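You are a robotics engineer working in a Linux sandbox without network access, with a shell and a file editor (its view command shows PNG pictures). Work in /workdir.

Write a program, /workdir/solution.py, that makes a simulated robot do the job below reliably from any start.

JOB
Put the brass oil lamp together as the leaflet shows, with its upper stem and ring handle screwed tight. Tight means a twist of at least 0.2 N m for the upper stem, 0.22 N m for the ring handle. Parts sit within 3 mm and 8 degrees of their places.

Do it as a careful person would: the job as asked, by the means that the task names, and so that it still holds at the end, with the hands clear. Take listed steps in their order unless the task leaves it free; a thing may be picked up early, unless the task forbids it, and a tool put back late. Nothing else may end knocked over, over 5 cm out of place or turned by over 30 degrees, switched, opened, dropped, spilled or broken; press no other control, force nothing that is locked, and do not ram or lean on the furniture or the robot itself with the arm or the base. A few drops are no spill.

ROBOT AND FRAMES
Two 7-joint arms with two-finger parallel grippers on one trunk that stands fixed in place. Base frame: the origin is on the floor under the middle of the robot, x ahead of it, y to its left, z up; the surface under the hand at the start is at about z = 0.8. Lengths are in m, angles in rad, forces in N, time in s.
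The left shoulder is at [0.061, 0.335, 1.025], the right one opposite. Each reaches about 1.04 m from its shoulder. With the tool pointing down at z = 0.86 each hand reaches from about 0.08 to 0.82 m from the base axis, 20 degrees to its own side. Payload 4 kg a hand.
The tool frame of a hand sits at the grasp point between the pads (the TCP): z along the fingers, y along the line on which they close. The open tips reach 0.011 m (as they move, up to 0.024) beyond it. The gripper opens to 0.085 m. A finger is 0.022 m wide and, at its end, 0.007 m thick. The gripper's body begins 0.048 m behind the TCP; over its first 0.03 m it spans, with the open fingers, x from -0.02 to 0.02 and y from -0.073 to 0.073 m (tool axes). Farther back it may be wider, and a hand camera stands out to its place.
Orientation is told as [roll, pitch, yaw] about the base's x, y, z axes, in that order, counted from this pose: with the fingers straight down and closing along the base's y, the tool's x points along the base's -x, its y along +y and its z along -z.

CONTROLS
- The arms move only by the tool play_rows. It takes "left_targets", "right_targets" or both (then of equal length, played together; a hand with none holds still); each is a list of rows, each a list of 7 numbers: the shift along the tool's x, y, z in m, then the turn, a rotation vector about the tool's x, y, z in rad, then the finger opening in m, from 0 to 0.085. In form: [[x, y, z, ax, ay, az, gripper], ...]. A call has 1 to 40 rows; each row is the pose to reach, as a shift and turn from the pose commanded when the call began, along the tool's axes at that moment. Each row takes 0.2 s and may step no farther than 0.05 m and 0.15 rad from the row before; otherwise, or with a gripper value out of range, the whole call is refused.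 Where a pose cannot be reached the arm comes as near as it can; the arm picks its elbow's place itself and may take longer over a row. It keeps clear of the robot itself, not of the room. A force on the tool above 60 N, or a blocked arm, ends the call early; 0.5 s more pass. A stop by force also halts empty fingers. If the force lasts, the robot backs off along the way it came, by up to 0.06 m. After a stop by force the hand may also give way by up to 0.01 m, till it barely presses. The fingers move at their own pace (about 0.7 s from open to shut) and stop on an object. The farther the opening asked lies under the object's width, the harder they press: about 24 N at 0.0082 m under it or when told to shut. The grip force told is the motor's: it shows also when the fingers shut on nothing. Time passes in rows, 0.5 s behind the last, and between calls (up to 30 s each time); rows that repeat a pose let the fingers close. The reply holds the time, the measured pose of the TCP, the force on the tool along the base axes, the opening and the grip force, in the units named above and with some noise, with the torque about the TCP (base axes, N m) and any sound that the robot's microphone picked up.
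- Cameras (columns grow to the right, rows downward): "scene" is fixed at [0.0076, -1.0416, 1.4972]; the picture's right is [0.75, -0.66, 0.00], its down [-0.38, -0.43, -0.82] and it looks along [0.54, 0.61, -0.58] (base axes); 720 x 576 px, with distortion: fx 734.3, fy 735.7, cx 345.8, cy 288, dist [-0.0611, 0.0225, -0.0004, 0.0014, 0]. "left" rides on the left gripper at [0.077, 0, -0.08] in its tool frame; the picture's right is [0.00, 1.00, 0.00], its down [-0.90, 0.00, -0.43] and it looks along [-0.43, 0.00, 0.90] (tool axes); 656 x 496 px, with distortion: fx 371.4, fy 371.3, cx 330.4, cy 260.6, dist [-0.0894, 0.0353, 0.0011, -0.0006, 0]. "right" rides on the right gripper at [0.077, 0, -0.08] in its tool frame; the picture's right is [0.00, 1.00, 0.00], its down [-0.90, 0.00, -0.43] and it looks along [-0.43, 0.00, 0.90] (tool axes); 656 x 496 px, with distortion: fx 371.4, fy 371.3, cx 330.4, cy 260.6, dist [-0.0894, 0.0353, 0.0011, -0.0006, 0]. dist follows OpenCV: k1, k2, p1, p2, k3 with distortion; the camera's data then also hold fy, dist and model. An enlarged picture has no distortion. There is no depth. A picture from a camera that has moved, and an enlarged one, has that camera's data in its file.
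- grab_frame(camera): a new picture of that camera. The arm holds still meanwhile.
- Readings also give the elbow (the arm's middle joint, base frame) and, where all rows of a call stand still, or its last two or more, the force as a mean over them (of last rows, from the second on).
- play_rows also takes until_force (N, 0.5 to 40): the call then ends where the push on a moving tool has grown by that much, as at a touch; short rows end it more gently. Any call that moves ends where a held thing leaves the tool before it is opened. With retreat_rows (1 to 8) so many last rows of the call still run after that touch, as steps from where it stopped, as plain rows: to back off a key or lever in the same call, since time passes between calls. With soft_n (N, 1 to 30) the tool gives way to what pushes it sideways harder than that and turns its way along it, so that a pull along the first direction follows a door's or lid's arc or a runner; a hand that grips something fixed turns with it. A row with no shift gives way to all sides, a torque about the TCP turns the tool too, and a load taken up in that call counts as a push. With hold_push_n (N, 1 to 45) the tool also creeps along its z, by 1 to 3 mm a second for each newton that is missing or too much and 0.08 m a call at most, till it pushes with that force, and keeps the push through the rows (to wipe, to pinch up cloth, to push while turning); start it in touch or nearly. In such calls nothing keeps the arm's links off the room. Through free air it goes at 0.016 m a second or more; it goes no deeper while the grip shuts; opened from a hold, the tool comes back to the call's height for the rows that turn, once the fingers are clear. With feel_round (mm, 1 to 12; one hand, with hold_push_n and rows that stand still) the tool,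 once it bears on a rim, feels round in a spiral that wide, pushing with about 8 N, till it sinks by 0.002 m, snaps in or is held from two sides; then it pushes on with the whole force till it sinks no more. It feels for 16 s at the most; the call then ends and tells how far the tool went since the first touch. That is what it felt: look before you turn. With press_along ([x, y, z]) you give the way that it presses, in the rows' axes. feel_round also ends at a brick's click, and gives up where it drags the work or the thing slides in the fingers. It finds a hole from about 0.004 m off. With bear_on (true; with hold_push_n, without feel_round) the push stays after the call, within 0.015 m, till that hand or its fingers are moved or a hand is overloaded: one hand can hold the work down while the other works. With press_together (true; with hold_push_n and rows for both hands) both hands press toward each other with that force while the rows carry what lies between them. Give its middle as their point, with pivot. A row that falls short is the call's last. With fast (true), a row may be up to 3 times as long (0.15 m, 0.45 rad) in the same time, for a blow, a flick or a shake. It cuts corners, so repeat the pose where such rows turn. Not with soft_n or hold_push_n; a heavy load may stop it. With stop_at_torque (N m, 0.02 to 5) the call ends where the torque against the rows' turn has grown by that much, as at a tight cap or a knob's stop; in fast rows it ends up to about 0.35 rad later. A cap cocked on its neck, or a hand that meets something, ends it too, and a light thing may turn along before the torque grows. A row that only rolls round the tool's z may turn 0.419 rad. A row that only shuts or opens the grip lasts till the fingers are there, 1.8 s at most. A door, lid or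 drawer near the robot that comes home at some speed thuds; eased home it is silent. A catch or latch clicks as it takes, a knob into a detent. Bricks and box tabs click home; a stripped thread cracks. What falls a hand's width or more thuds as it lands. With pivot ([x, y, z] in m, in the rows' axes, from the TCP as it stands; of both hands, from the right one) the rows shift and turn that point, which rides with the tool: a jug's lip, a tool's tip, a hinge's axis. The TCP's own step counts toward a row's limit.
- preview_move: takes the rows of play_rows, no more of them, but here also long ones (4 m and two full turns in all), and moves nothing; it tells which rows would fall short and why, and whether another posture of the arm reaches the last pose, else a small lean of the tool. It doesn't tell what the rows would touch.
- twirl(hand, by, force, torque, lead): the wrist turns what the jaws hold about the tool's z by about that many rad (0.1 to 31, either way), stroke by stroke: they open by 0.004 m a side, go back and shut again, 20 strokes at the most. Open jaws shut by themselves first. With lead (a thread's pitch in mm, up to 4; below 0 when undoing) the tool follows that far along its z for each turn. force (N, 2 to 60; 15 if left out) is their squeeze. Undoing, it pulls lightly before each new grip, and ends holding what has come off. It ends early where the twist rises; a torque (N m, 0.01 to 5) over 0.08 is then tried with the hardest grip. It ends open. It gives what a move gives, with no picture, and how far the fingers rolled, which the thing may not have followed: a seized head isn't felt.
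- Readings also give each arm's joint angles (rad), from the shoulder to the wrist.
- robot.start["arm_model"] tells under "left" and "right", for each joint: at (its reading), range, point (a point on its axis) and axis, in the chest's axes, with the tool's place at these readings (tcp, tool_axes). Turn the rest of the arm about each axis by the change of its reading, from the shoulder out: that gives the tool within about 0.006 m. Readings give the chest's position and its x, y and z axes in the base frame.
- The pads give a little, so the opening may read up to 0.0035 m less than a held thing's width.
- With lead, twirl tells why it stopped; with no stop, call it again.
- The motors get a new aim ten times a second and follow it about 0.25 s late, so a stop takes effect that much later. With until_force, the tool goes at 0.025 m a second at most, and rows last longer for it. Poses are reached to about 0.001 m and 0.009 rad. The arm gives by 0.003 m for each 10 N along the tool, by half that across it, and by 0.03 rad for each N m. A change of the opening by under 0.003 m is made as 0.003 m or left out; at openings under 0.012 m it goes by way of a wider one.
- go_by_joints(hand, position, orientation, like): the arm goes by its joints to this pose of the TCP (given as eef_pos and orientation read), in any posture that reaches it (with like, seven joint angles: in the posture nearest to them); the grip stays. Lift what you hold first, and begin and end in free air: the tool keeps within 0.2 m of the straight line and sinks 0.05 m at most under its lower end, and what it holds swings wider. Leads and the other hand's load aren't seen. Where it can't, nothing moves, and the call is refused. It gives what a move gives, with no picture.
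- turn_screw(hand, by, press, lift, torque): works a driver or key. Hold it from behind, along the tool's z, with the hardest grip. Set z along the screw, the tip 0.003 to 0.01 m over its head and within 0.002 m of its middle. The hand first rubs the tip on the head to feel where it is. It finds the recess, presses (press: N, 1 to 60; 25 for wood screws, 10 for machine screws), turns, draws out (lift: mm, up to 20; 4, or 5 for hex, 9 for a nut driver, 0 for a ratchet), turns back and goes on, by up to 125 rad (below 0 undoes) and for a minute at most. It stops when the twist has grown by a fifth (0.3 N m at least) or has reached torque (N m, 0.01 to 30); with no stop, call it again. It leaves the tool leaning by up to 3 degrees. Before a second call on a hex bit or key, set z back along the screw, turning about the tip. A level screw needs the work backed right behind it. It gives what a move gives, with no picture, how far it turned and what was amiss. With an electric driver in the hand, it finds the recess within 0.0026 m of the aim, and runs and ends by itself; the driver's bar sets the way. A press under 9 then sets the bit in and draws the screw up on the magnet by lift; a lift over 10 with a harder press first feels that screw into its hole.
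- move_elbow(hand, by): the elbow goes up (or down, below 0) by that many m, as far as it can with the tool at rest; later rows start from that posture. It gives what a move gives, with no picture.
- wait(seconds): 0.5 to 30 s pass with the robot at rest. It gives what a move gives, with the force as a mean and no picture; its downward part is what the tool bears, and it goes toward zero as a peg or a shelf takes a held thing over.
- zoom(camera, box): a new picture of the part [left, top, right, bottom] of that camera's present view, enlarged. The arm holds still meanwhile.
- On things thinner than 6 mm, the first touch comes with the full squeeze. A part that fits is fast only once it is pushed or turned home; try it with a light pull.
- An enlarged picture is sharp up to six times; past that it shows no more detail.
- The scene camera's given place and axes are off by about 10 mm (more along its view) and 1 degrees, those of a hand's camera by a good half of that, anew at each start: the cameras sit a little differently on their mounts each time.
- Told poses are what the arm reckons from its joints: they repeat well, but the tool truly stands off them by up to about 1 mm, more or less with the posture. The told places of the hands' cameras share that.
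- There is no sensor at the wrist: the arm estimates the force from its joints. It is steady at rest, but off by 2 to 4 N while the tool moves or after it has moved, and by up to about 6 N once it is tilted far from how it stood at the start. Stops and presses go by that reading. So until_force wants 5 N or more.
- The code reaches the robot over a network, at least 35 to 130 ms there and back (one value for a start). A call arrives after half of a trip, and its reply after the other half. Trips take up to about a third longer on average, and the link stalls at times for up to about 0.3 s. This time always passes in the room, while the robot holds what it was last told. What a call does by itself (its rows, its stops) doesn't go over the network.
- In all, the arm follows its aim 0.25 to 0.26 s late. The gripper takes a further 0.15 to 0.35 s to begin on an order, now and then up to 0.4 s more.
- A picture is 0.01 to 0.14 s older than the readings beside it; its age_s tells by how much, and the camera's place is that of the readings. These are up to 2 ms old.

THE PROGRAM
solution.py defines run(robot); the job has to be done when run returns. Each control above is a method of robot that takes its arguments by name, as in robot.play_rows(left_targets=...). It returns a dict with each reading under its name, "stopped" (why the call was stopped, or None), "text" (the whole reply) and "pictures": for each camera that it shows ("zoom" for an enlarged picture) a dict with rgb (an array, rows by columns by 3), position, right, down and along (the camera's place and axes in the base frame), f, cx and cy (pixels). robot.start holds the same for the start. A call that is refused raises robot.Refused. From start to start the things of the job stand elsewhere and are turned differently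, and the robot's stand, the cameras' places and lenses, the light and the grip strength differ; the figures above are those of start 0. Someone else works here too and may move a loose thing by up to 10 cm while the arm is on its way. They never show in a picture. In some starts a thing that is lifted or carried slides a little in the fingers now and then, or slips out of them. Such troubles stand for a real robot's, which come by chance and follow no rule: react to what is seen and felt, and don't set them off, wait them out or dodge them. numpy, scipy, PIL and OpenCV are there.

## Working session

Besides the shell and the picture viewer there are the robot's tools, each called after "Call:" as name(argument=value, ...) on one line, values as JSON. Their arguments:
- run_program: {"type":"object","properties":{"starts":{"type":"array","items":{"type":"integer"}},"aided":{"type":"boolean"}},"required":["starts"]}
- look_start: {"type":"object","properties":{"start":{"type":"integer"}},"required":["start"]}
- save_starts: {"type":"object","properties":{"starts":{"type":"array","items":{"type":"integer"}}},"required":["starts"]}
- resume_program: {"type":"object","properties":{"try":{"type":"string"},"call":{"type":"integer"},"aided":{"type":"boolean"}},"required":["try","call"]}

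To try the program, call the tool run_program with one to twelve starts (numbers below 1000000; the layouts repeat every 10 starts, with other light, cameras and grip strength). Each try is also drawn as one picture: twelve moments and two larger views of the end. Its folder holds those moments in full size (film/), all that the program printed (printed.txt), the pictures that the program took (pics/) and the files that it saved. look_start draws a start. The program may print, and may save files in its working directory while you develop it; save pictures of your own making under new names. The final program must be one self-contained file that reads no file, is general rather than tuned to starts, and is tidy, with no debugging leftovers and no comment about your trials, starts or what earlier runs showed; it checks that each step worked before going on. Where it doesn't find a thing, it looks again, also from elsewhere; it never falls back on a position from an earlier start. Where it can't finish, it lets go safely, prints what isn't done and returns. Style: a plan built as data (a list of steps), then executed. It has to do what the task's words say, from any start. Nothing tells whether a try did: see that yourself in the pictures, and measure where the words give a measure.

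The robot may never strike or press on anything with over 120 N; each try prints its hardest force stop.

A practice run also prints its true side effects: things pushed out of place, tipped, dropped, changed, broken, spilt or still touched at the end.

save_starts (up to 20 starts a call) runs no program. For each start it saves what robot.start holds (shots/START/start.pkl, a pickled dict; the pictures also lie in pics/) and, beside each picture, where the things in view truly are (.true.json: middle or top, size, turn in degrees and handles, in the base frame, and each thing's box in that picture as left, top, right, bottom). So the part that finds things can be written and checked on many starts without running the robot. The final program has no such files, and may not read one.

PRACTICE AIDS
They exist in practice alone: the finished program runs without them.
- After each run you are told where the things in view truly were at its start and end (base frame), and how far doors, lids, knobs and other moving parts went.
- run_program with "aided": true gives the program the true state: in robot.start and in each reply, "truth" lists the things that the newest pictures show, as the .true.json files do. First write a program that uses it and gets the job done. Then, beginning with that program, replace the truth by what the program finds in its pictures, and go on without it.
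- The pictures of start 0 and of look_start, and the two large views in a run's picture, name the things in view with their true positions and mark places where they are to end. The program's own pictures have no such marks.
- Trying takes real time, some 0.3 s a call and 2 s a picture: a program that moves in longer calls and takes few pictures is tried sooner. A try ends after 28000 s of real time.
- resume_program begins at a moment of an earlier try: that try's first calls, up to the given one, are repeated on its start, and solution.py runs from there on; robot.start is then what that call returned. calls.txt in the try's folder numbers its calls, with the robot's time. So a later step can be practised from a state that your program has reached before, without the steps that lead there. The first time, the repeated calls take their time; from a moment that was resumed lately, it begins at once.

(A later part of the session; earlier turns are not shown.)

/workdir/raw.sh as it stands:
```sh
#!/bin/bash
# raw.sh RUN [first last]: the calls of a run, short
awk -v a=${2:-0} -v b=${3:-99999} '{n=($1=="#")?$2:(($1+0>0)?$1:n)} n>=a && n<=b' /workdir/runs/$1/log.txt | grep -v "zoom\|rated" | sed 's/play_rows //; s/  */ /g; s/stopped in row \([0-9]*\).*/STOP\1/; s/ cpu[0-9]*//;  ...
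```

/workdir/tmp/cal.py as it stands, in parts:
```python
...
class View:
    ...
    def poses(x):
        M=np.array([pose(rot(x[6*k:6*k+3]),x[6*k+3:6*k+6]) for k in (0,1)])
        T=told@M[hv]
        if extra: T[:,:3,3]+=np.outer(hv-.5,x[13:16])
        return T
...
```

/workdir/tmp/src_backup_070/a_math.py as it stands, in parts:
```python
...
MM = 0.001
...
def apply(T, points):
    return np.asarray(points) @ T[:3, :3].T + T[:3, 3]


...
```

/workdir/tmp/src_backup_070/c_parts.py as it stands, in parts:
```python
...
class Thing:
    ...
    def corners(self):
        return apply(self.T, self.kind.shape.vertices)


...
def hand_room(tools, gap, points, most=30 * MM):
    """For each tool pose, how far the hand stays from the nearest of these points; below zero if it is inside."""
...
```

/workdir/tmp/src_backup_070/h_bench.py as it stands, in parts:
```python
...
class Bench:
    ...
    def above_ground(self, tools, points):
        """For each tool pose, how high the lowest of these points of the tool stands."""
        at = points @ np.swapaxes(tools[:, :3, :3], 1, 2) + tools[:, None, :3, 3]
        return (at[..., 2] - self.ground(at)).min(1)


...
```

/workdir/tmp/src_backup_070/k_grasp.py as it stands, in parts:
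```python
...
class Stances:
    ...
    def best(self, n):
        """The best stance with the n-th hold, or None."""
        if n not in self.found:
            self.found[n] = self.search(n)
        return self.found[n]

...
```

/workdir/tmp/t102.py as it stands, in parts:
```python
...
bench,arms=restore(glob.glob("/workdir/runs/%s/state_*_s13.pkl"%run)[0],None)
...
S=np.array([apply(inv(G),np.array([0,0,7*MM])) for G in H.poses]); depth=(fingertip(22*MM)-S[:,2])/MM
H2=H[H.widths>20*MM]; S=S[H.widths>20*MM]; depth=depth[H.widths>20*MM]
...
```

```bash
cd /workdir && cat >> tmp/t102.py <<'E'
print(len(out), "finite")
for n in range(len(H2.poses)):
    pitch=np.degrees(np.arccos(-H2.poses[n][2,2]))
    if 84<pitch<101 and abs(H2.poses[n][0,1])>0.5 and abs(S[n,0])<4*MM and 3<depth[n]<9:
        s="pitch %.0f camz %.0f zc %.1f depth %.1f"%(pitch,H2.poses[n][2,0],apply(H2.poses[n],np.array([0,0,S[n,2]]))[2]/MM,depth[n])
        for st in (picks,places):
            k=np.argmin(st.rough[n]); tl=st.tools[n,[k]]
            s+=" | rough %.1f ground %.1f room %.1f best %s"%(st.rough[n,k],bench.above_ground(tl,st.corners(n))[0]/MM,hand_room(tl,st.widths[n]+6*MM,st.points,10*MM)[0]/MM,st.best(n) and round(st.best(n).cost,2))
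        print(s)
E
python3 -m tmp.t102 071_start103 3; sed -n 62,88p src/c_parts.py
```

```text
3.50 pitch 95 cl1 across 1.5 depth 3.4 hold 0.83 lever 0.37 pick 0.76 place 1.54
99.00 pitch 75 cl1 across -1.0 depth 13.3 hold 0.14 lever 0.36 pick None place None
99.00 pitch 70 cl1 across -0.9 depth 8.3 hold 0.11 lever 0.35 pick None place None
150 finite
pitch 85 camz 1 zc 6.0 depth 5.6 | rough 0.2 ground 4.9 room -13.4 best None | rough 0.2 ground 178.7 room 1.0 best None
pitch 90 camz 1 zc 6.0 depth 8.0 | rough 0.2 ground 2.9 room -7.8 best None | rough 0.4 ground 170.0 room 0.8 best None
pitch 95 camz 1 zc 6.0 depth 5.4 | rough 0.2 ground 5.9 room 6.3 best 0.42 | rough 0.7 ground 157.9 room 0.7 best None
pitch 85 camz 1 zc 3.5 depth 8.1 | rough 0.2 ground 3.4 room -15.9 best None | rough 0.2 ground 176.0 room 0.1 best None
pitch 100 camz 1 zc 6.0 depth 7.8 | rough 0.2 ground 3.9 room 5.1 best 0.5 | rough 0.9 ground 118.6 room -3.8 best None
pitch 90 camz 1 zc 3.5 depth 5.5 | rough 0.2 ground 5.9 room -5.3 best None | rough 0.4 ground 167.5 room 0.1 best None
pitch 95 camz 1 zc 3.5 depth 7.9 | rough 0.2 ground 3.8 room 5.6 best 0.47 | rough 0.7 ground 155.7 room 0.1 best None
pitch 100 camz 1 zc 3.6 depth 5.3 | rough 0.2 ground 6.5 room 7.4 best 0.32 | rough 0.9 ground 115.7 room -3.8 best None
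pitch 95 camz -1 zc 6.0 depth 5.4 | rough 0.3 ground 5.9 room 8.1 best 0.32 | rough 0.9 ground 115.3 room -2.3 best None
pitch 85 camz -1 zc 6.0 depth 5.6 | rough 0.3 ground 4.9 room 9.1 best 0.34 | rough 1.3 ground 135.7 room 1.0 best None
pitch 100 camz -1 zc 6.0 depth 7.8 | rough 0.3 ground 3.9 room 5.1 best 0.52 | rough 0.9 ground 100.9 room 0.3 best None
pitch 90 camz -1 zc 6.0 depth 8.0 | rough 0.3 ground 2.9 room 6.1 best 0.53 | rough 1.1 ground 127.0 room 0.4 best None
pitch 95 camz -1 zc 3.5 depth 7.9 | rough 0.3 ground 3.8 room 5.6 best 0.52 | rough 0.9 ground 113.0 room -3.8 best None
pitch 85 camz -1 zc 3.5 depth 8.1 | rough 0.3 ground 3.4 room 6.6 best 0.51 | rough 1.3 ground 133.0 room 0.1 best None
pitch 90 camz -1 zc 3.5 depth 5.5 | rough 0.3 ground 5.9 room 8.6 best 0.32 | rough 1.1 ground 124.5 room -1.0 best None
pitch 100 camz -1 zc 3.6 depth 5.3 | rough 0.3 ground 6.5 room 7.4 best 0.34 | rough 0.9 ground 98.0 room -1.3 best None
pitch 90 camz 1 zc 6.0 depth 3.5 | rough 0.2 ground 7.3 room -7.8 best None | rough 0.4 ground 170.0 room 0.8 best None
pitch 85 camz 1 zc 3.5 depth 3.6 | rough 0.2 ground 7.6 room -14.1 best None | rough 0.2 ground 176.3 room 0.1 best None
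pitch 100 camz 1 zc 6.0 depth 3.3 | rough 0.2 ground 8.4 room 9.5 best 0.24 | rough 0.9 ground 117.8 room -3.8 best None
pitch 95 camz 1 zc 3.5 depth 3.4 | rough 0.2 ground 8.2 room 8.8 best 0.25 | rough 0.7 ground 155.3 room 0.1 best None
pitch 95 camz 1 zc 8.5 depth 3.4 | rough 0.2 ground 7.5 room 3.8 best 0.76 | rough 0.7 ground 160.3 room 2.6 best 1.54
pitch 90 camz -1 zc 6.0 depth 3.5 | rough 0.3 ground 7.3 room 10.0 best 0.3 | rough 1.1 ground 127.0 room 0.5 best None
pitch 100 camz -1 zc 6.0 depth 3.3 | rough 0.3 ground 8.4 room 9.5 best 0.26 | rough 0.9 ground 100.2 room 0.3 best None
pitch 95 camz -1 zc 3.5 depth 3.4 | rough 0.3 ground 8.2 room 10.0 best 0.27 | rough 0.9 ground 112.6 room -3.8 best None
pitch 85 camz -1 zc 3.5 depth 3.6 | rough 0.3 ground 7.6 room 10.0 best 0.32 | rough 1.3 ground 133.4 room 0.1 best None
pitch 95 camz -1 zc 8.5 depth 3.4 | rough 0.3 ground 7.5 room 10.0 best 0.27 | rough 0.9 ground 117.6 room 0.1 best 1.83
FOOT = Kind("lamp foot", Shape(lathe(
    [(0, 0), (64.6, 0), (64.8, 3.8), (64.1, 6.2), (52, 13.1), (23, 20), (15.7, 23.7), (16.1, 26.1), (16.3, 27.7),
     (3.6, 27.7), (3.6, 171), (3, 172), (0, 172)], 48)), [(7.8, 0, 90, 110)])
BALUSTER = Kind("baluster", Shape(lathe(
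    [(4.4, 0), (13.8, 0), (14, 3.9), (8.9, 7), (14.4, 14), (14.8, 17.6), (8.9, 31), (12.8, 33.8), (13, 38),
     (4.4, 38)])), [(32.5, 0, 13, 19)])
PAN = Kind("drip pan", Shape(lathe(
    [(4.4, 0), (30, 0), (53.7, 7.6), (54.1, 8.3), (52.8, 8.1), (30, 2), (12.1, 2), (12.1, 15.8), (4.4, 15.8)], 48)),
    [(24.2, 0, 7, 16)])
BEAD = Kind("brass bead", Shape(lathe([(4.4, 0), (9, 0), (13.2, 5), (13.2, 13), (9, 18), (4.4, 18)])),
            [(27, 0, 6, 12)], flips=True)
FONT = Kind("oil font", Shape(*font_lofts()), [(55.4, 45, 15, 24)], turns=4)
WICK = Kind("wick holder", Shape(lathe(
    [(0, 0), (2.7, 0), (4.55, 2), (4.55, 12), (7.75, 12), (7.75, 25.6), (3.3, 28.3), (3.3, 34), (2, 36.5), (0, 36.5)], 24)),
    [(15.8, 0, 13, 25)], count=4, brass=(0, 28))
LID = Kind("font lid", Shape(lathe([(4.4, 0), (25.8, 0), (26, 2.8), (20.2, 7.7), (10, 10), (10, 20), (4.4, 20)])),
           [(20, 0, 12, 20)])
STEM = Kind("upper stem", Shape(lathe(
    [(4, 0), (12.9, 0), (12.9, 16.1), (6.8, 20), (10.5, 27.7), (6.8, 34.2), (11.9, 37), (11.9, 40), (3.75, 40),
     (3.75, 75), (3, 76), (0, 76), (0, 12), (4, 12)], 24)), [(26.2, 0, 7, 16), (7.6, 0, 48, 62)])
BAR = Kind("shade bar", Shape(*bar_lofts()), [(20, 90, 3, 13)], turns=2)
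COLLAR = Kind("fluted collar", Shape(
    lathe([(4.8, 1.6), (9.4, 1.6), (14.4, 4.8), (14.4, 11.2), (13.7, 12), (4.8, 12)], 32, flutes=(8, 0.128)),
    lathe([(4.4, 1), (5.4, 0), (8.9, 0), (8.9, 1.6), (4.4, 1.6)])), [(27, 22.5, 5.5, 11.5), (29, 0, 5.5, 11.5)], turns=8)
RING = Kind("ring handle", Shape(*ring_lofts()), [(22, 90, 3, 11), (22, 0, 2, 10), (6.4, 90, 46, 53)], turns=2,
            rough_grips=((38.5, 0, 34, 36),))
SHADE = Kind("lamp shade", Shape(*shade_lofts()), [(2, 0, 50, 62)], turns=2, count=2, brass=(13, 74))
```

```bash
cd /workdir && python3 -m tmp.v 071_start109 wide,site 663 716 4 0.5; W=200 ./raw.sh 071_start109 662 664; grep -c . runs/071_start109/log.txt; grep "heard" -B1 runs/071_start109/log.txt | cut -c1-120 | tail
```

```text
662 t1150 r n5 [ 76.04 13.86 -109.32 0.02 0.04 0.01 0. ] -> [ 593.8 -317.4 960.7] F [-1.1 0.9 0. ] M [-0.06 0.04 -0.08] gap 0.0/29 STOP4
# 662 SETBACK mount the fluted collar the fluted collar slipped out of the fingers
# 662 CHECKPOINT trouble
663 t1151 r n1 [g85.] -> [ 594. -317.4 960.9] F [-0.8 0.6 -0.3] M [-0.06 0.07 -0.1 ] gap 84.8/0 
664 t1152 r n2 [ 22.72 4.11 -32.66 0.04 -0.01 0.09 85. ] -> [ 593.9 -317.2 1001.1] F [ 0. 1.3 -0.5] M [-0.21 0.11 -0.31] gap 84.8/0 
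1476
```

View /workdir/tmp/o.png

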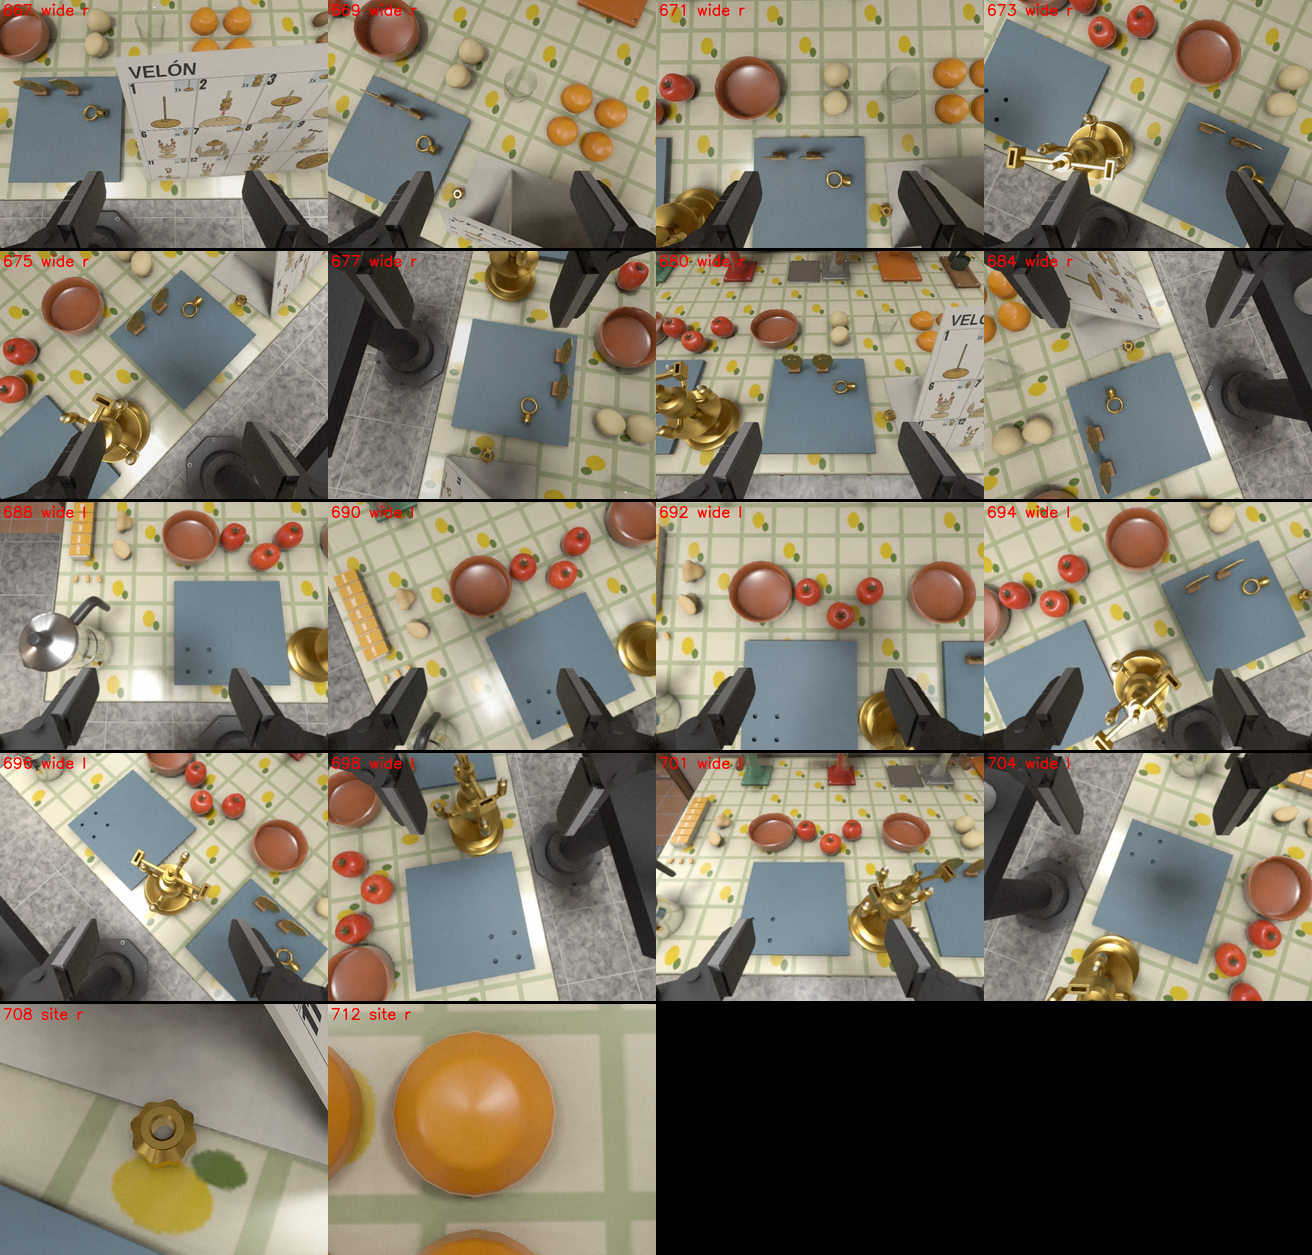

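```bash
cd /workdir && grep -E "^#" runs/071_start109/log.txt | awk '$2>=704 && $2<=776' | cut -c1-220; W=130 ./raw.sh 071_start109 704 740 | grep -v "^#"; sed -n 75,232p src/j_find.py; cat src/l_moves.py
```

```text
# 704 cpu136 brassiness ring handle 0.63
# 704 cpu136 brassiness lamp shade 0.74
# 704 cpu136 brassiness lamp shade 0.74
# 704 cpu137 sites 2 (fluted collar)
# 715 cpu139 sites 2 (fluted collar)
# 738 cpu141 rated [ 886.2  -511.97  822.18] 3 (fluted collar 91.26 -7.74 0.28) (fluted collar 150.90 -25.84 0.26) (fluted collar 18.28 -27.58 0.25)
# 738 cpu143 rated [924.64 620.47 828.81] 3 (fluted collar 46.89 -59.66 0.20) (fluted collar 82.05 -65.09 0.17) (fluted collar 94.12 -72.41 0.18)
# 738 cpu144 sites 2 (fluted collar)
# 758 cpu146 rated [906.02 522.09 822.02] 3 (fluted collar 87.39 -88.49 0.12) (fluted collar 87.39 -88.49 0.12) (fluted collar 49.85 -94.63 0.10)
# 758 cpu147 rated [ 900.62 -575.62  813.97] 3 (fluted collar 131.78 -13.28 0.28) (fluted collar 54.28 -13.48 0.28) (fluted collar 179.99 -14.92 0.28)
# 758 cpu149 sites 2 (fluted collar)
# 776 cpu150 rated [801.17 -96.91 812.98] 3 (fluted collar 90.59 1.96 0.30) (fluted collar 87.81 0.89 0.30) (fluted collar 87.57 -2.13 0.30)
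# 776 cpu151 rated [746.82 586.59 808.43] 3 (fluted collar 91.46 -40.94 0.21) (fluted collar 87.98 -45.82 0.20) (fluted collar 91.85 -53.50 0.18)
# 776 cpu151 SETBACK mount the fluted collar the fluted collar is not to be seen
# 776 cpu151 CHECKPOINT trouble
704 grab_frame l 
705 t1244 go_by_joints l {'position': [0.472, 0.283, 1.153]} -> [ 471.9 283.1 1152.5] F [-0.6 2.1 -3.6] M [-0.61 -0.33 0.03] gap 8
706 t1249 go_by_joints r {'position': [0.479, -0.228, 1.031]} -> [ 479.5 -227.7 1030.8] F [-0.8 0.4 -1.5] M [-0.05 -0.17 0.08] gap
707 t1254 go_by_joints r {'position': [0.57, -0.341, 0.985]} -> [ 569.9 -340.4 985.2] F [-1.7 -0.6 -1.1] M [ 0.1 -0.23 -0.02] gap 
709 t1256 r n4 [ -19.62 -0.02 -113.75 0.09 0. 0.08 85. ] -> [ 569.5 -340.4 1101.4] F [-0.2 -0.2 -2.1] M [-0.04 -0.04 -0.12] gap 84
710 t1261 go_by_joints r {'position': [0.714, -0.498, 1.1]} -> [ 714.7 -498. 1100.5] F [ 0.2 -0.7 -2. ] M [ 0.17 -0.05 -0.03] gap 
711 t1262 r n3 [23.09 10.35 62.65 -0.15 -0.12 0.14 85. ] -> [ 752.9 -507.8 1046.5] F [-1.8 0. -2.1] M [ 0.03 -0.36 0.11] gap 84.8/
713 t1264 r n3 [-23.66 -9.88 -61.57 -0.03 0.02 0.05 85. ] -> [ 714. -497.3 1099.5] F [-0.7 -0.5 -2.3] M [ 0.06 -0.33 0.12] gap 84.
714 t1269 go_by_joints r {'position': [0.532, -0.463, 1.1]} -> [ 532. -463.5 1100.2] F [ 0.6 -0.5 -2.4] M [0.3 0.01 0.17] gap 84.8
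715 t1270 r n3 [43.64 0.66 76.16 -0.29 0.02 0.19 85. ] -> [ 531.6 -462.5 1012.2] F [-1.3 -0.3 -1.3] M [ 0.1 -0.39 0.18] gap 84.8/0
716 t1273 r n3 [-44.16 0.85 -76.24 0.09 -0.04 0.04 85. ] -> [ 531.3 -461.8 1101.1] F [-0.1 -0.1 -4.1] M [ 0.3 -0.21 0.25] gap 84.8
717 t1279 go_by_joints r {'position': [0.7, -0.512, 1.116]} -> [ 700.2 -512.2 1115.8] F [-0.8 2.1 -2.1] M [-0.16 -0.48 -0.19] gap 
718 t1280 r n2 [ 0.17 0.3 59.81 -0.01 -0.18 0.26 85. ] -> [ 735. -512.3 1066.7] F [-1.2 1.3 -2.2] M [-0.03 -0.5 -0.04] gap 84.8/0 
720 t1282 r n5 [ 76.34 -0.23 -109.54 0. -0.05 -0.11 85. ] -> [ 734.9 -512.3 1199. ] F [-0.8 0.5 -2. ] M [ 0. -0.26 -0.05] gap 84.8
721 t1285 r n11 [-34.53 -34.31 150.45 -10.08 -23.88 -60.89 85. ] -> [ 792.4 -478.7 1056.8] F [-1.2 0.2 -0.6] M [-0.04 -0.17 -0.11]
722 t1287 go_by_joints r {'position': [0.839, -0.399, 0.982]} -> [ 839.5 -398.2 981.7] F [-1.1 0.3 -0.4] M [-0.08 -0.09 -0.04] gap
723 t1288 r n2 [30.8 -0.6 26.75 0. 0.19 0. 85. ] -> [ 839.4 -399.2 941.4] F [-1.8 1.3 1.2] M [ 0.05 -0.17 -0.13] gap 84.8/0 
725 t1290 r n7 [ -99.45 -71.36 -151.31 -14.59 19.64 -17.42 85. ] -> [ 752.9 -379.4 1114.4] F [-0.9 1.4 -2.5] M [-0.26 -0.32 -0.14]
726 t1291 r n2 [-0.15 0.61 59.96 0.24 -0.09 0.42 85. ] -> [ 775. -400.3 1062.6] F [-4. -1.2 -0.4] M [ 0.11 -0.59 0.13] gap 84.8/0 
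728 t1293 r n3 [ -0.04 0.02 -60. 0.02 0.05 -0.13 85. ] -> [ 754. -379.1 1114.6] F [-0.5 -0.1 -0.7] M [ 0. -0.24 -0.01] gap 84.8/0 
729 t1299 go_by_joints r {'position': [0.593, -0.25, 1.113]} -> [ 593.1 -250.3 1112.4] F [-1.1 0.5 -2.3] M [ 0.06 -0.23 0.15] gap 
730 t1305 go_by_joints r {'position': [0.472, -0.143, 1.193]} -> [ 471.9 -143.4 1192. ] F [ 0.9 -0.2 -3. ] M [ 0.35 -0.21 0.33] ga
731 t1306 r n2 [30.64 0.69 25.94 -0.23 -0.09 0.14 85. ] -> [ 471.3 -142.7 1152.1] F [ 0.4 0.3 -0.2] M [-0.01 -0.07 0.38] gap 84.8/
732 t1309 l n9 [139.65 202.39 -3.8 -1.19 32.37 46.09 85. ] -> [ 623.1 446. 1048.2] F [-0.2 -0.1 -2.4] M [-0.19 -0.19 0.08] gap 85.
733 t1311 l n10 [181.61 111.46 60.11 9.66 28.5 53.72 85. ] -> [ 804.4 570. 1017.5] F [-2.9 -0.6 -1.7] M [ 0.04 -0.54 0.25] gap 85.
735 t1317 go_by_joints l {'position': [0.838, 0.534, 0.949]} -> [838.2 533.3 948.9] F [-1.2 1.7 -1.6] M [-0.05 -0.21 0.21] gap 85.
737 t1328 go_by_joints l {'position': [0.82, 0.516, 0.916]} -> [820.3 516.2 915.3] F [-1.9 0.5 -0.5] M [ 0. -0.26 0.19] gap 85.2/0
739 t1334 l n3 [ 70.04 0.15 -49.26 -0.11 -0.03 0.08 85. ] -> [ 819.8 516.1 1000.9] F [ 0.4 -1.3 -1.8] M [ 0.24 -0.13 0.57] gap 85.
740 t1340 go_by_joints l {'position': [0.797, 0.522, 0.955]} -> [796.6 521.9 954.6] F [-2. 0.1 -1.3] M [-0.12 -0.23 0.2 ] gap 85.2
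    return sites + [site for _, site in sorted(peaks, key=lambda peak: -peak[0])]


@functools.cache
def resting(kind):
    """The rotations in which a sort of part stays put on a level top, the upright one first."""
    centre = kind.shape.cloud(2.5 * MM).mean(0)
    planes = ConvexHull(kind.shape.vertices - centre).equations
    under = -planes[:, :3] * planes[:, 3:]
    steady = planes[(under @ planes[:, :3].T + planes[:, 3]).max(1) < 0.05 * MM]
    for nudge in rot(np.r_[np.eye(3), -np.eye(3)] * 8 * DEG):
        met = (steady[:, :3] @ nudge @ planes[:, :3].T / -planes[:, 3]).argmax(1)
        steady = steady[angle_between(planes[met, :3], steady[:, :3]) < 35 * DEG]
    downs = [-UP]
    for down in steady[np.argsort(-steady[:, 3]), :3]:
        alike = spin(np.arange(0, 1, 1 / (kind.turns or 72)) * 2 * np.pi)[:, :3, :3] @ down
        alike = np.r_[alike, alike * (1, 1, -1)] if kind.flips else alike
        if kind is not FOOT and angle_between(alike[:, None], downs).min() > 20 * DEG:
            downs.append(down if kind.turns else np.array([0, -np.hypot(*down[:2]), down[2]]))
    return [swing(down, -UP) for down in downs]


# ---------------------------------------------------------------- telling which part lies at a site, and how

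LOOSE, LEVEL = (4 * MM,) * 3 + (0.2,) * 3, (4 * MM,) * 3 + (0.004, 0.004, 0.2)


class Outlines:
    """The brass in a site's pictures on a coarse grid, for trying silhouettes against."""
    HALF, SHIFT = 80, 40

    def __init__(self, bench, site):
        self.site, self.cell = site, site.radius / 50
        self.steps = np.mgrid[-24:25:1.5, -24:25:1.5, -18:25:1.5].reshape(3, -1).T * self.cell
        self.maps, size = [], 2 * self.HALF
        known = [apply(T, shape.cloud(1.5 * MM)) for shape, T in bench.bodies()[len(bench.mats):]
                 if np.linalg.norm(apply(T, shape.middle) - site.centre) < shape.radius + 3 * site.radius]
        for view in site.views:
            uv, depth = view.project(site.centre)
            scale = depth / view.K[0, 0] / self.cell
            crop = cv2.warpAffine(cv2.blur(view.brass, (max(1, round(1 / scale)),) * 2),
                                  np.c_[np.eye(2) * scale, self.HALF - uv * scale], (size, size)) / np.float32(255)

            def cells(points, view=view, uv=uv, scale=scale):
                return ((view.project(points)[0] - uv) * scale).round().astype(int)

            evidence = 2 * crop[..., 0] - crop[..., 1]
            for points in known:
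                evidence *= 1 - self.splat(cells(points) + self.HALF, (size, size))
            moved = np.clip(cells(site.centre + self.steps) + self.SHIFT, 0, 2 * self.SHIFT)
            self.maps.append((cells, np.pad(evidence, size), moved @ (1, 2 * self.SHIFT + 1)))

    @staticmethod
    def splat(cells, size):
        mask = np.zeros((size[1] + 4, size[0] + 4), np.float32)
        mask[tuple((cells[((cells >= 0) & (cells < size)).all(1)] + 2).T[::-1])] = 1
        return cv2.morphologyEx(mask, cv2.MORPH_CLOSE, np.ones((3, 3)))[2:-2, 2:-2]

    def match(self, kind, R, middle):
        """Where a part so turned covers most brass and least else: that area, its share of the silhouette and the pose."""
        cloud = kind.shape.cloud(1.5 * MM if kind not in LARGE else 2 * MM)
        points = (cloud[(cloud[:, 2] >= kind.brass[0] * MM) & (cloud[:, 2] <= kind.brass[1] * MM)] - kind.shape.middle) @ R.T + middle
        total, area = 0, 0
        for cells, evidence, moved in self.maps:
            at = cells(points) - cells(middle)
            low, size = at.min(0), np.ptp(at, axis=0) + 1
            mask, (x, y) = self.splat(at - low, size), low + 3 * self.HALF - self.SHIFT
            window = evidence[y:y + size[1] + 2 * self.SHIFT, x:x + size[0] + 2 * self.SHIFT]
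            total, area = total + cv2.matchTemplate(window, mask, cv2.TM_CCORR).ravel()[moved], area + mask.sum()
        best = total.argmax()
        return Match(kind, total[best], total[best] / area, R, self.site.centre + self.steps[best])

    def climb(self, match):
        """Turns a match while that makes it better."""
        axes = np.eye(3)[:3 if match.kind.turns else 2]
        for angle in np.array([20, 20, 10, 10, 5]) * DEG * min(1, 0.04 / match.kind.shape.radius):
            tried = [self.match(match.kind, match.R @ turn, match.middle) for turn in rot(np.r_[axes, -axes] * angle)]
            match = max([match, *tried], key=lambda match: match.area)
        return match


@dataclass
class Match:
    kind: Kind
    area: float
    share: float
    R: np.ndarray
    middle: np.ndarray


def attitudes(kind, R):
    """Rotations that stand for all the ways in which a part may rest so."""
    on_end = abs(R[2, 2]) > 0.999
    period = 2 * np.pi / kind.turns if on_end and kind.turns else 2 * np.pi
    count = 1 if on_end and not kind.turns else int(np.ceil(period / np.clip(8 * MM / kind.shape.radius, 6 * DEG, 30 * DEG)))
    return spin(np.arange(count) * period / count)[:, :3, :3] @ R


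def settled(bench, kind, T, views, slack, without=()):
    """A guess at a part's pose, fitted to its close pictures."""
    guess = Guess(kind.shape, T, slack)
    fit([guess], views, bench.bodies(without), np.multiply((3, 2, 1.2, 0.7, 0.5), 2 if kind in LARGE else 1), 0.7 * MM)
    return guess


def recognise(bench, site):
    """The missing part that best explains a site's pictures and how well they bear it out, or (None, 0)."""
    kinds = [kind for kind in site.kinds if kind in bench.missing]
    if len(site.views) < 2 or not kinds:
        return None, 0.0
    outlines, level, free = Outlines(bench, site), [], []
    for kind, R in ((kind, R) for kind in kinds for R in resting(kind)):
        tried = sorted((outlines.match(kind, R, site.centre) for R in attitudes(kind, R)), key=lambda match: -match.area)
        level += tried[:1] + [match for match in tried if angle_between(match.R[:, 2], tried[0].R[:, 2]) > 120 * DEG][:1]
    most = max(100, *(match.area for match in level))
    for match in sorted((outlines.climb(match) for match in level if match.area > 0.55 * most), key=lambda match: -match.area):
        if not any(other.kind is match.kind and angle_between(other.R[:, 2], match.R[:, 2]) < 12 * DEG for other in free):
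            free.append(match)
    free = [match for match in free if match.area > 0.7 * free[0].area][:8]
    rated = []
    for match in free + [match for match in level if match.area > 0.5 * most and any(match.kind is other.kind for other in free)]:
        on_end = abs(match.R[2, 2]) > 0.9999
        guess = settled(bench, match.kind, pose(match.R, match.middle - match.R @ match.kind.shape.middle), site.views,
                        LEVEL if on_end else LOOSE)
        evidence = (guess.borne.sum() - 0.3 * guess.shown.sum()) * (1 + 0.1 * on_end + 0.1 * (guess.T[2, 2] > 0.8))
        rated.append((evidence, guess.support, Thing(match.kind, guess.T)))
    for view in site.views:
        view.forget()
    note('rated', site.centre / MM, len(site.views), *[(t.kind.name, np.degrees(np.arccos(min(1, t.T[2, 2]))), e / MM, s) for e, s, t in sorted(rated, key=lambda r: -r[0])[:3]])  # dev
    _, support, thing = max(rated, key=lambda entry: entry[0], default=(0, 0.0, None))
    return thing, support


def verdict(bench, site):
    """What recognise makes of a site; it is asked again only where something has changed."""
    near = [thing for thing in bench.things if np.linalg.norm(thing.middle - site.centre) < thing.kind.shape.radius + 1.5 * site.radius]
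    known, thing, _ = site.verdict
    if known != (len(site.views), near) or (thing and thing.kind not in bench.missing):
        site.verdict = (len(site.views), near), *recognise(bench, site)
    return site.verdict[1:]


def overlaps(bench, thing):
    """Whether a thing would lie in the place of a known one."""
    tree = cKDTree(apply(thing.T, thing.kind.shape.cloud(3 * MM)))
    others = [apply(other.T, other.kind.shape.cloud(3 * MM)) for other in bench.things if other is not thing]
    return any((tree.query(points, distance_upper_bound=0.01)[0] < 2.5 * MM).sum() > 0.2 * min(tree.n, len(points)) for points in others)


def accept(bench, sites):
    """Notes the parts that the pictures of these sites bear out, the clearest first; gives the sites that are left."""
    for least in (0.62, 0.55, 0.5, 0.47):
        for site in list(sites):
            thing, support = verdict(bench, site)
            if support > least and not overlaps(bench, thing):
                bench.add(thing)
                sites = [other for other in sites if other is not site]
    return sites


# ---------------------------------------------------------------- getting about and choosing where to look from

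OUTLOOKS = tool_pose((0, 0, 0), *np.reshape(np.meshgrid(np.arange(16) * np.pi / 8,
                                                       np.array([-50, -30, -10, 15, 35, 55, 75]) * DEG), (2, -1)))
CLEAR_OF_FINGERS = unit((0, -0.2, 1))


def find_way(space, q):
    """Takes an arm round everything to a posture's tool pose, by a new way whenever it strays; tells whether there was one."""
    arm, goal = space.arm, space.arm.chain.forward(q[None])[0][0]
    for _ in range(4):
        route = space.route(arm.q, q)
        if route is None:
            break
        if all(go_evenly(arm, node) for node in route[1:]) or len(between(arm.T, goal, 0.015)) == 1:
            return True
    return False


def travel(bench, arm, q):
    """Takes an arm to a posture; one that it fails to get to is shunned from then on."""
    try:
        if not find_way(Space(bench, arm), q):
            raise Trouble("there is no free way for the arm")
    except Trouble as trouble:
        arm.shunned += [] if isinstance(trouble, Slip) else [q]
        raise


def make_way(bench, arm):
    if effort(arm.q, arm.rest) > 0.25:
        travel(bench, arm, arm.rest)


def posture_for(arm, tool):
    """An easy posture near the present one that reaches a pose, or None."""
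    (q,), (costs,) = arm.chain.postures(tool[None])
    best = np.argmin(costs + 0.15 * effort(q, arm.q))
    path = arm.chain.follow(q[best], [tool]) if np.isfinite(costs[best]) else None
    return None if path is None else path[-1]


def vantages(bench, arm, centre, radius, distances, worth, without=(), haste=0.35):
    """Free postures in which an arm's camera sees the ball about centre, the best first.

    worth gives a cost for each direction from there to the camera.
    """
    cameras = OUTLOOKS @ CAMERA
    towards, points = -cameras[:, :3, :3] @ CLEAR_OF_FINGERS, bench.cloud([*without, arm.load], 6 * MM) - centre
    along = points @ towards.T
    in_the_way = (along > radius) & (along < max(distances)) & ((points ** 2).sum(1)[:, None] - along ** 2 < (0.8 * radius) ** 2)
    cost = worth(towards) + 3 * np.minimum(in_the_way.sum(0) * (3 * MM / radius) ** 2, 1)
    tools = np.concatenate([shifted(OUTLOOKS, centre + distance * towards - cameras[:, :3, 3]) for distance in distances])
    q, strain = arm.chain.postures(tools)
    cost = np.concatenate([cost + 0.3 * n for n in range(len(distances))])
    cost += 12 * np.maximum((centre[1] - tools[:, 1, 3]) * SIDE[arm.hand], 0)
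    total = strain + haste * effort(q, arm.q) + cost[:, None]
    space = Space(bench, arm)
    for k in np.argsort(total.min(1))[:min(40, np.isfinite(total.min(1)).sum())]:
        path = arm.chain.follow(q[k, total[k].argmin()], tools[k:k + 1])
        if path is not None and space.room(path)[0] > Space.MARGIN:
            yield path[0]


def look_from(bench, arm, postures):
    """Goes to the first of these postures to which there is a free way; tells whether there was one."""
    space = Space(bench, arm)
    return any(find_way(space, q) for q in itertools.islice(postures, 5))


def choose_rest(bench, arm, spot):
    """Has an arm wait from now on at its own side, where its camera watches the lamp at this spot."""
    wanted = unit((-0.3, SIDE[arm.hand], 0.55))
    places = vantages(bench, arm, spot + 0.18 * UP, 0.03, (0.38, 0.42), lambda towards: 4 * angle_between(towards, wanted),
                      [bench.part(FOOT)], haste=0.0)
    arm.rest = next(places, arm.rest)
```

```bash
cd /workdir && cat tmp/all.sh tmp/t41.py tmp/ed.py; cat src/o_place.py | head -70; grep -n "shows(" src/*.py
```

```text
#!/bin/bash
cd /workdir; export OMP_NUM_THREADS=1 OPENBLAS_NUM_THREADS=1
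(python3 -m tmp.sim ${1:-01234} $3 > tmp/a.txt 2>&1 & python3 -m tmp.sim ${2:-56789} $3 > tmp/b.txt 2>&1; wait); cat tmp/a.txt tmp/b.txt
"""planner-only run from a saved state of batch 036: t41 CHECKPOINT pattern starts..."""
from tmp.sim import *
import tmp.sim as S
dev.Recorder=Sim;Sim.count=0
for s in sys.argv[3:]:
    f=glob.glob(f'runs/{s if "_" in s else "036_start"+s}/state_*_{sys.argv[1]}.pkl')
    if not f: continue
    b,arms=ready(*restore(sorted(f)[-1],None));res,t=go(b,arms)
    print(s,res,'cpu %.0f'%t,'setbacks',sum(l.startswith('SETB') for l in LOG),flush=True)
    print('\n'.join('   '+l for l in LOG if any(p in l for p in sys.argv[2].split('|'))))
def sub(path, a, b):
    path = "/workdir/src/" + path + ".py"
    s = open(path).read()
    assert s.count(a) == 1, (path, s.count(a), a)
    open(path, "w").write(s.replace(a, b))
def cut(path, first, upto, new):
    """replace from the text `first` up to (not including) `upto` (None = the end)"""
    path = "/workdir/src/" + path + ".py"
    s = open(path).read()
    assert s.count(first) == 1, (path, s.count(first), first)
    i = s.index(first); j = len(s) if upto is None else s.index(upto, i + 1)
    open(path, "w").write(s[:i] + new + s[j:])


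# ---------------------------------------------------------------- room on the table

RING_TOP, FOOT_ROOM = 0.285, 0.075
YAWS = spin(np.arange(24) * np.pi / 12)


def lamp_spot(bench, arms):
    """A place for the foot on the bare table, near enough for a hand to come straight down on the lamp's top.

    Where the foot stands now will do if that is nearly as good as any.
    """
    y, back = (g.ravel() for g in np.meshgrid(np.arange(-0.16, 0.161, 0.005), np.arange(0.075, 0.26, 0.005)))
    spots = np.c_[np.polyval(bench.edge, y) + back, y, np.full(len(y), bench.table)]
    away = np.linalg.norm(spots - bench.part(FOOT).T[:3, 3], axis=1)
    cost = np.min([arm.chain.postures(tool_pose(spots + RING_TOP * UP, 0, 0))[1].min(1) for arm in arms.values()], 0)
    cost += 0.6 * ramp(back, 0.11, 0.075) + 2 * np.abs(y - bench.part(FOOT).T[1, 3]) - 0.2 * (away < 4 * MM)
    cost[bench.ground(spots, FOOT.shape.high[0] + 5 * MM) > bench.table] = np.inf
    if len(bench.clutter):
        cost += 5 * ramp(cKDTree(bench.clutter[:, :2]).query(spots[:, :2])[0], 0.2, 0.08) ** 2
    for thing in bench.things:
        if thing.kind is not FOOT:
            room = reach_of(thing, spots)
            cost += 0.6 * (room < FOOT_ROOM) + 0.15 * ramp(room, FOOT_ROOM + 0.03, FOOT_ROOM)
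    if np.isinf(cost.min()):
        raise Trouble("the table has no free place for the foot within reach")
    return spots[cost.argmin()]


def reach_of(thing, spots):
    """How near a thing comes to each of these spots, seen from above."""
    return cKDTree(apply(thing.T, thing.kind.shape.cloud(3 * MM))[:, :2]).query(spots[..., :2])[0]


def free_spots(bench, thing, count=4):
    """Level places with room round them where a thing can be put for a while, each with its cost."""
    radius, grid = thing.kind.shape.radius, field_points(0.015).reshape(-1, 2)
    spots = np.c_[grid, bench.ground(np.c_[grid, grid[:, 0]], radius + 3 * MM)]
    points = np.concatenate([bench.clutter] + [apply(T, shape.cloud(6 * MM)) for shape, T in bench.bodies([thing])[len(bench.mats):]])
    room = np.minimum(cKDTree(points[:, :2]).query(grid)[0], np.linalg.norm(grid - bench.spot[:2], axis=1) - FOOT_ROOM - 0.01) - radius
    inside = spots[:, 0] - np.polyval(bench.edge, spots[:, 1]) - radius
    cost = 2 * ramp(room, 0.07, 0.005) ** 2 + ramp(inside, 0.08, 0.02) + 3 * np.abs(spots[:, 0] - 0.58) + np.linalg.norm(spots - thing.middle, axis=1)
    level = spots[:, 2] == bench.ground(spots, -min(radius + 3 * MM, 0.04))
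    cost[(room < 0.005) | (inside < 0.02) | (np.abs(spots[:, 1]) > 0.42) | (spots[:, 0] > 0.8) | ~level] = np.inf
    for _ in range(count):
        if np.isfinite(cost.min()):
            spot = spots[cost.argmin()]
            yield spot, cost.min()
            cost[np.linalg.norm(spots - spot, axis=1) < 0.08] = np.inf


def table_goals(bench, thing):
    """Free places on the table for a thing, with the poses in which it can rest there; the more upright the better."""
    kind = thing.kind
    for spot, cost in free_spots(bench, thing):
        lying = [grounded(bench, kind, R @ turn[:3, :3], spot) for R in resting(kind)[kind in (WICK, SHADE):]
                 for turn in look_alikes(kind, 1)[:None if kind.turns and abs(R[2, 2]) < 0.99 else 1]]
        poses = np.concatenate([pose(p=spot) @ YAWS @ pose(p=-spot) @ T for T in lying])
        poses = poses[bench.above_ground(poses, kind.shape.vertices) > -1 * MM]
        yield Goal(poses, 0.03, lambda tools, costs=cost + 3 * angle_between(poses[:, :3, 2], UP): costs)
src/m_look.py:100:def shows(bench, arm, point, radius):
src/m_look.py:129:                if shows(bench, arm, site.centre, min(0.5 * site.radius, 0.04)) and novelty(site, towards) > 22 * DEG:
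```

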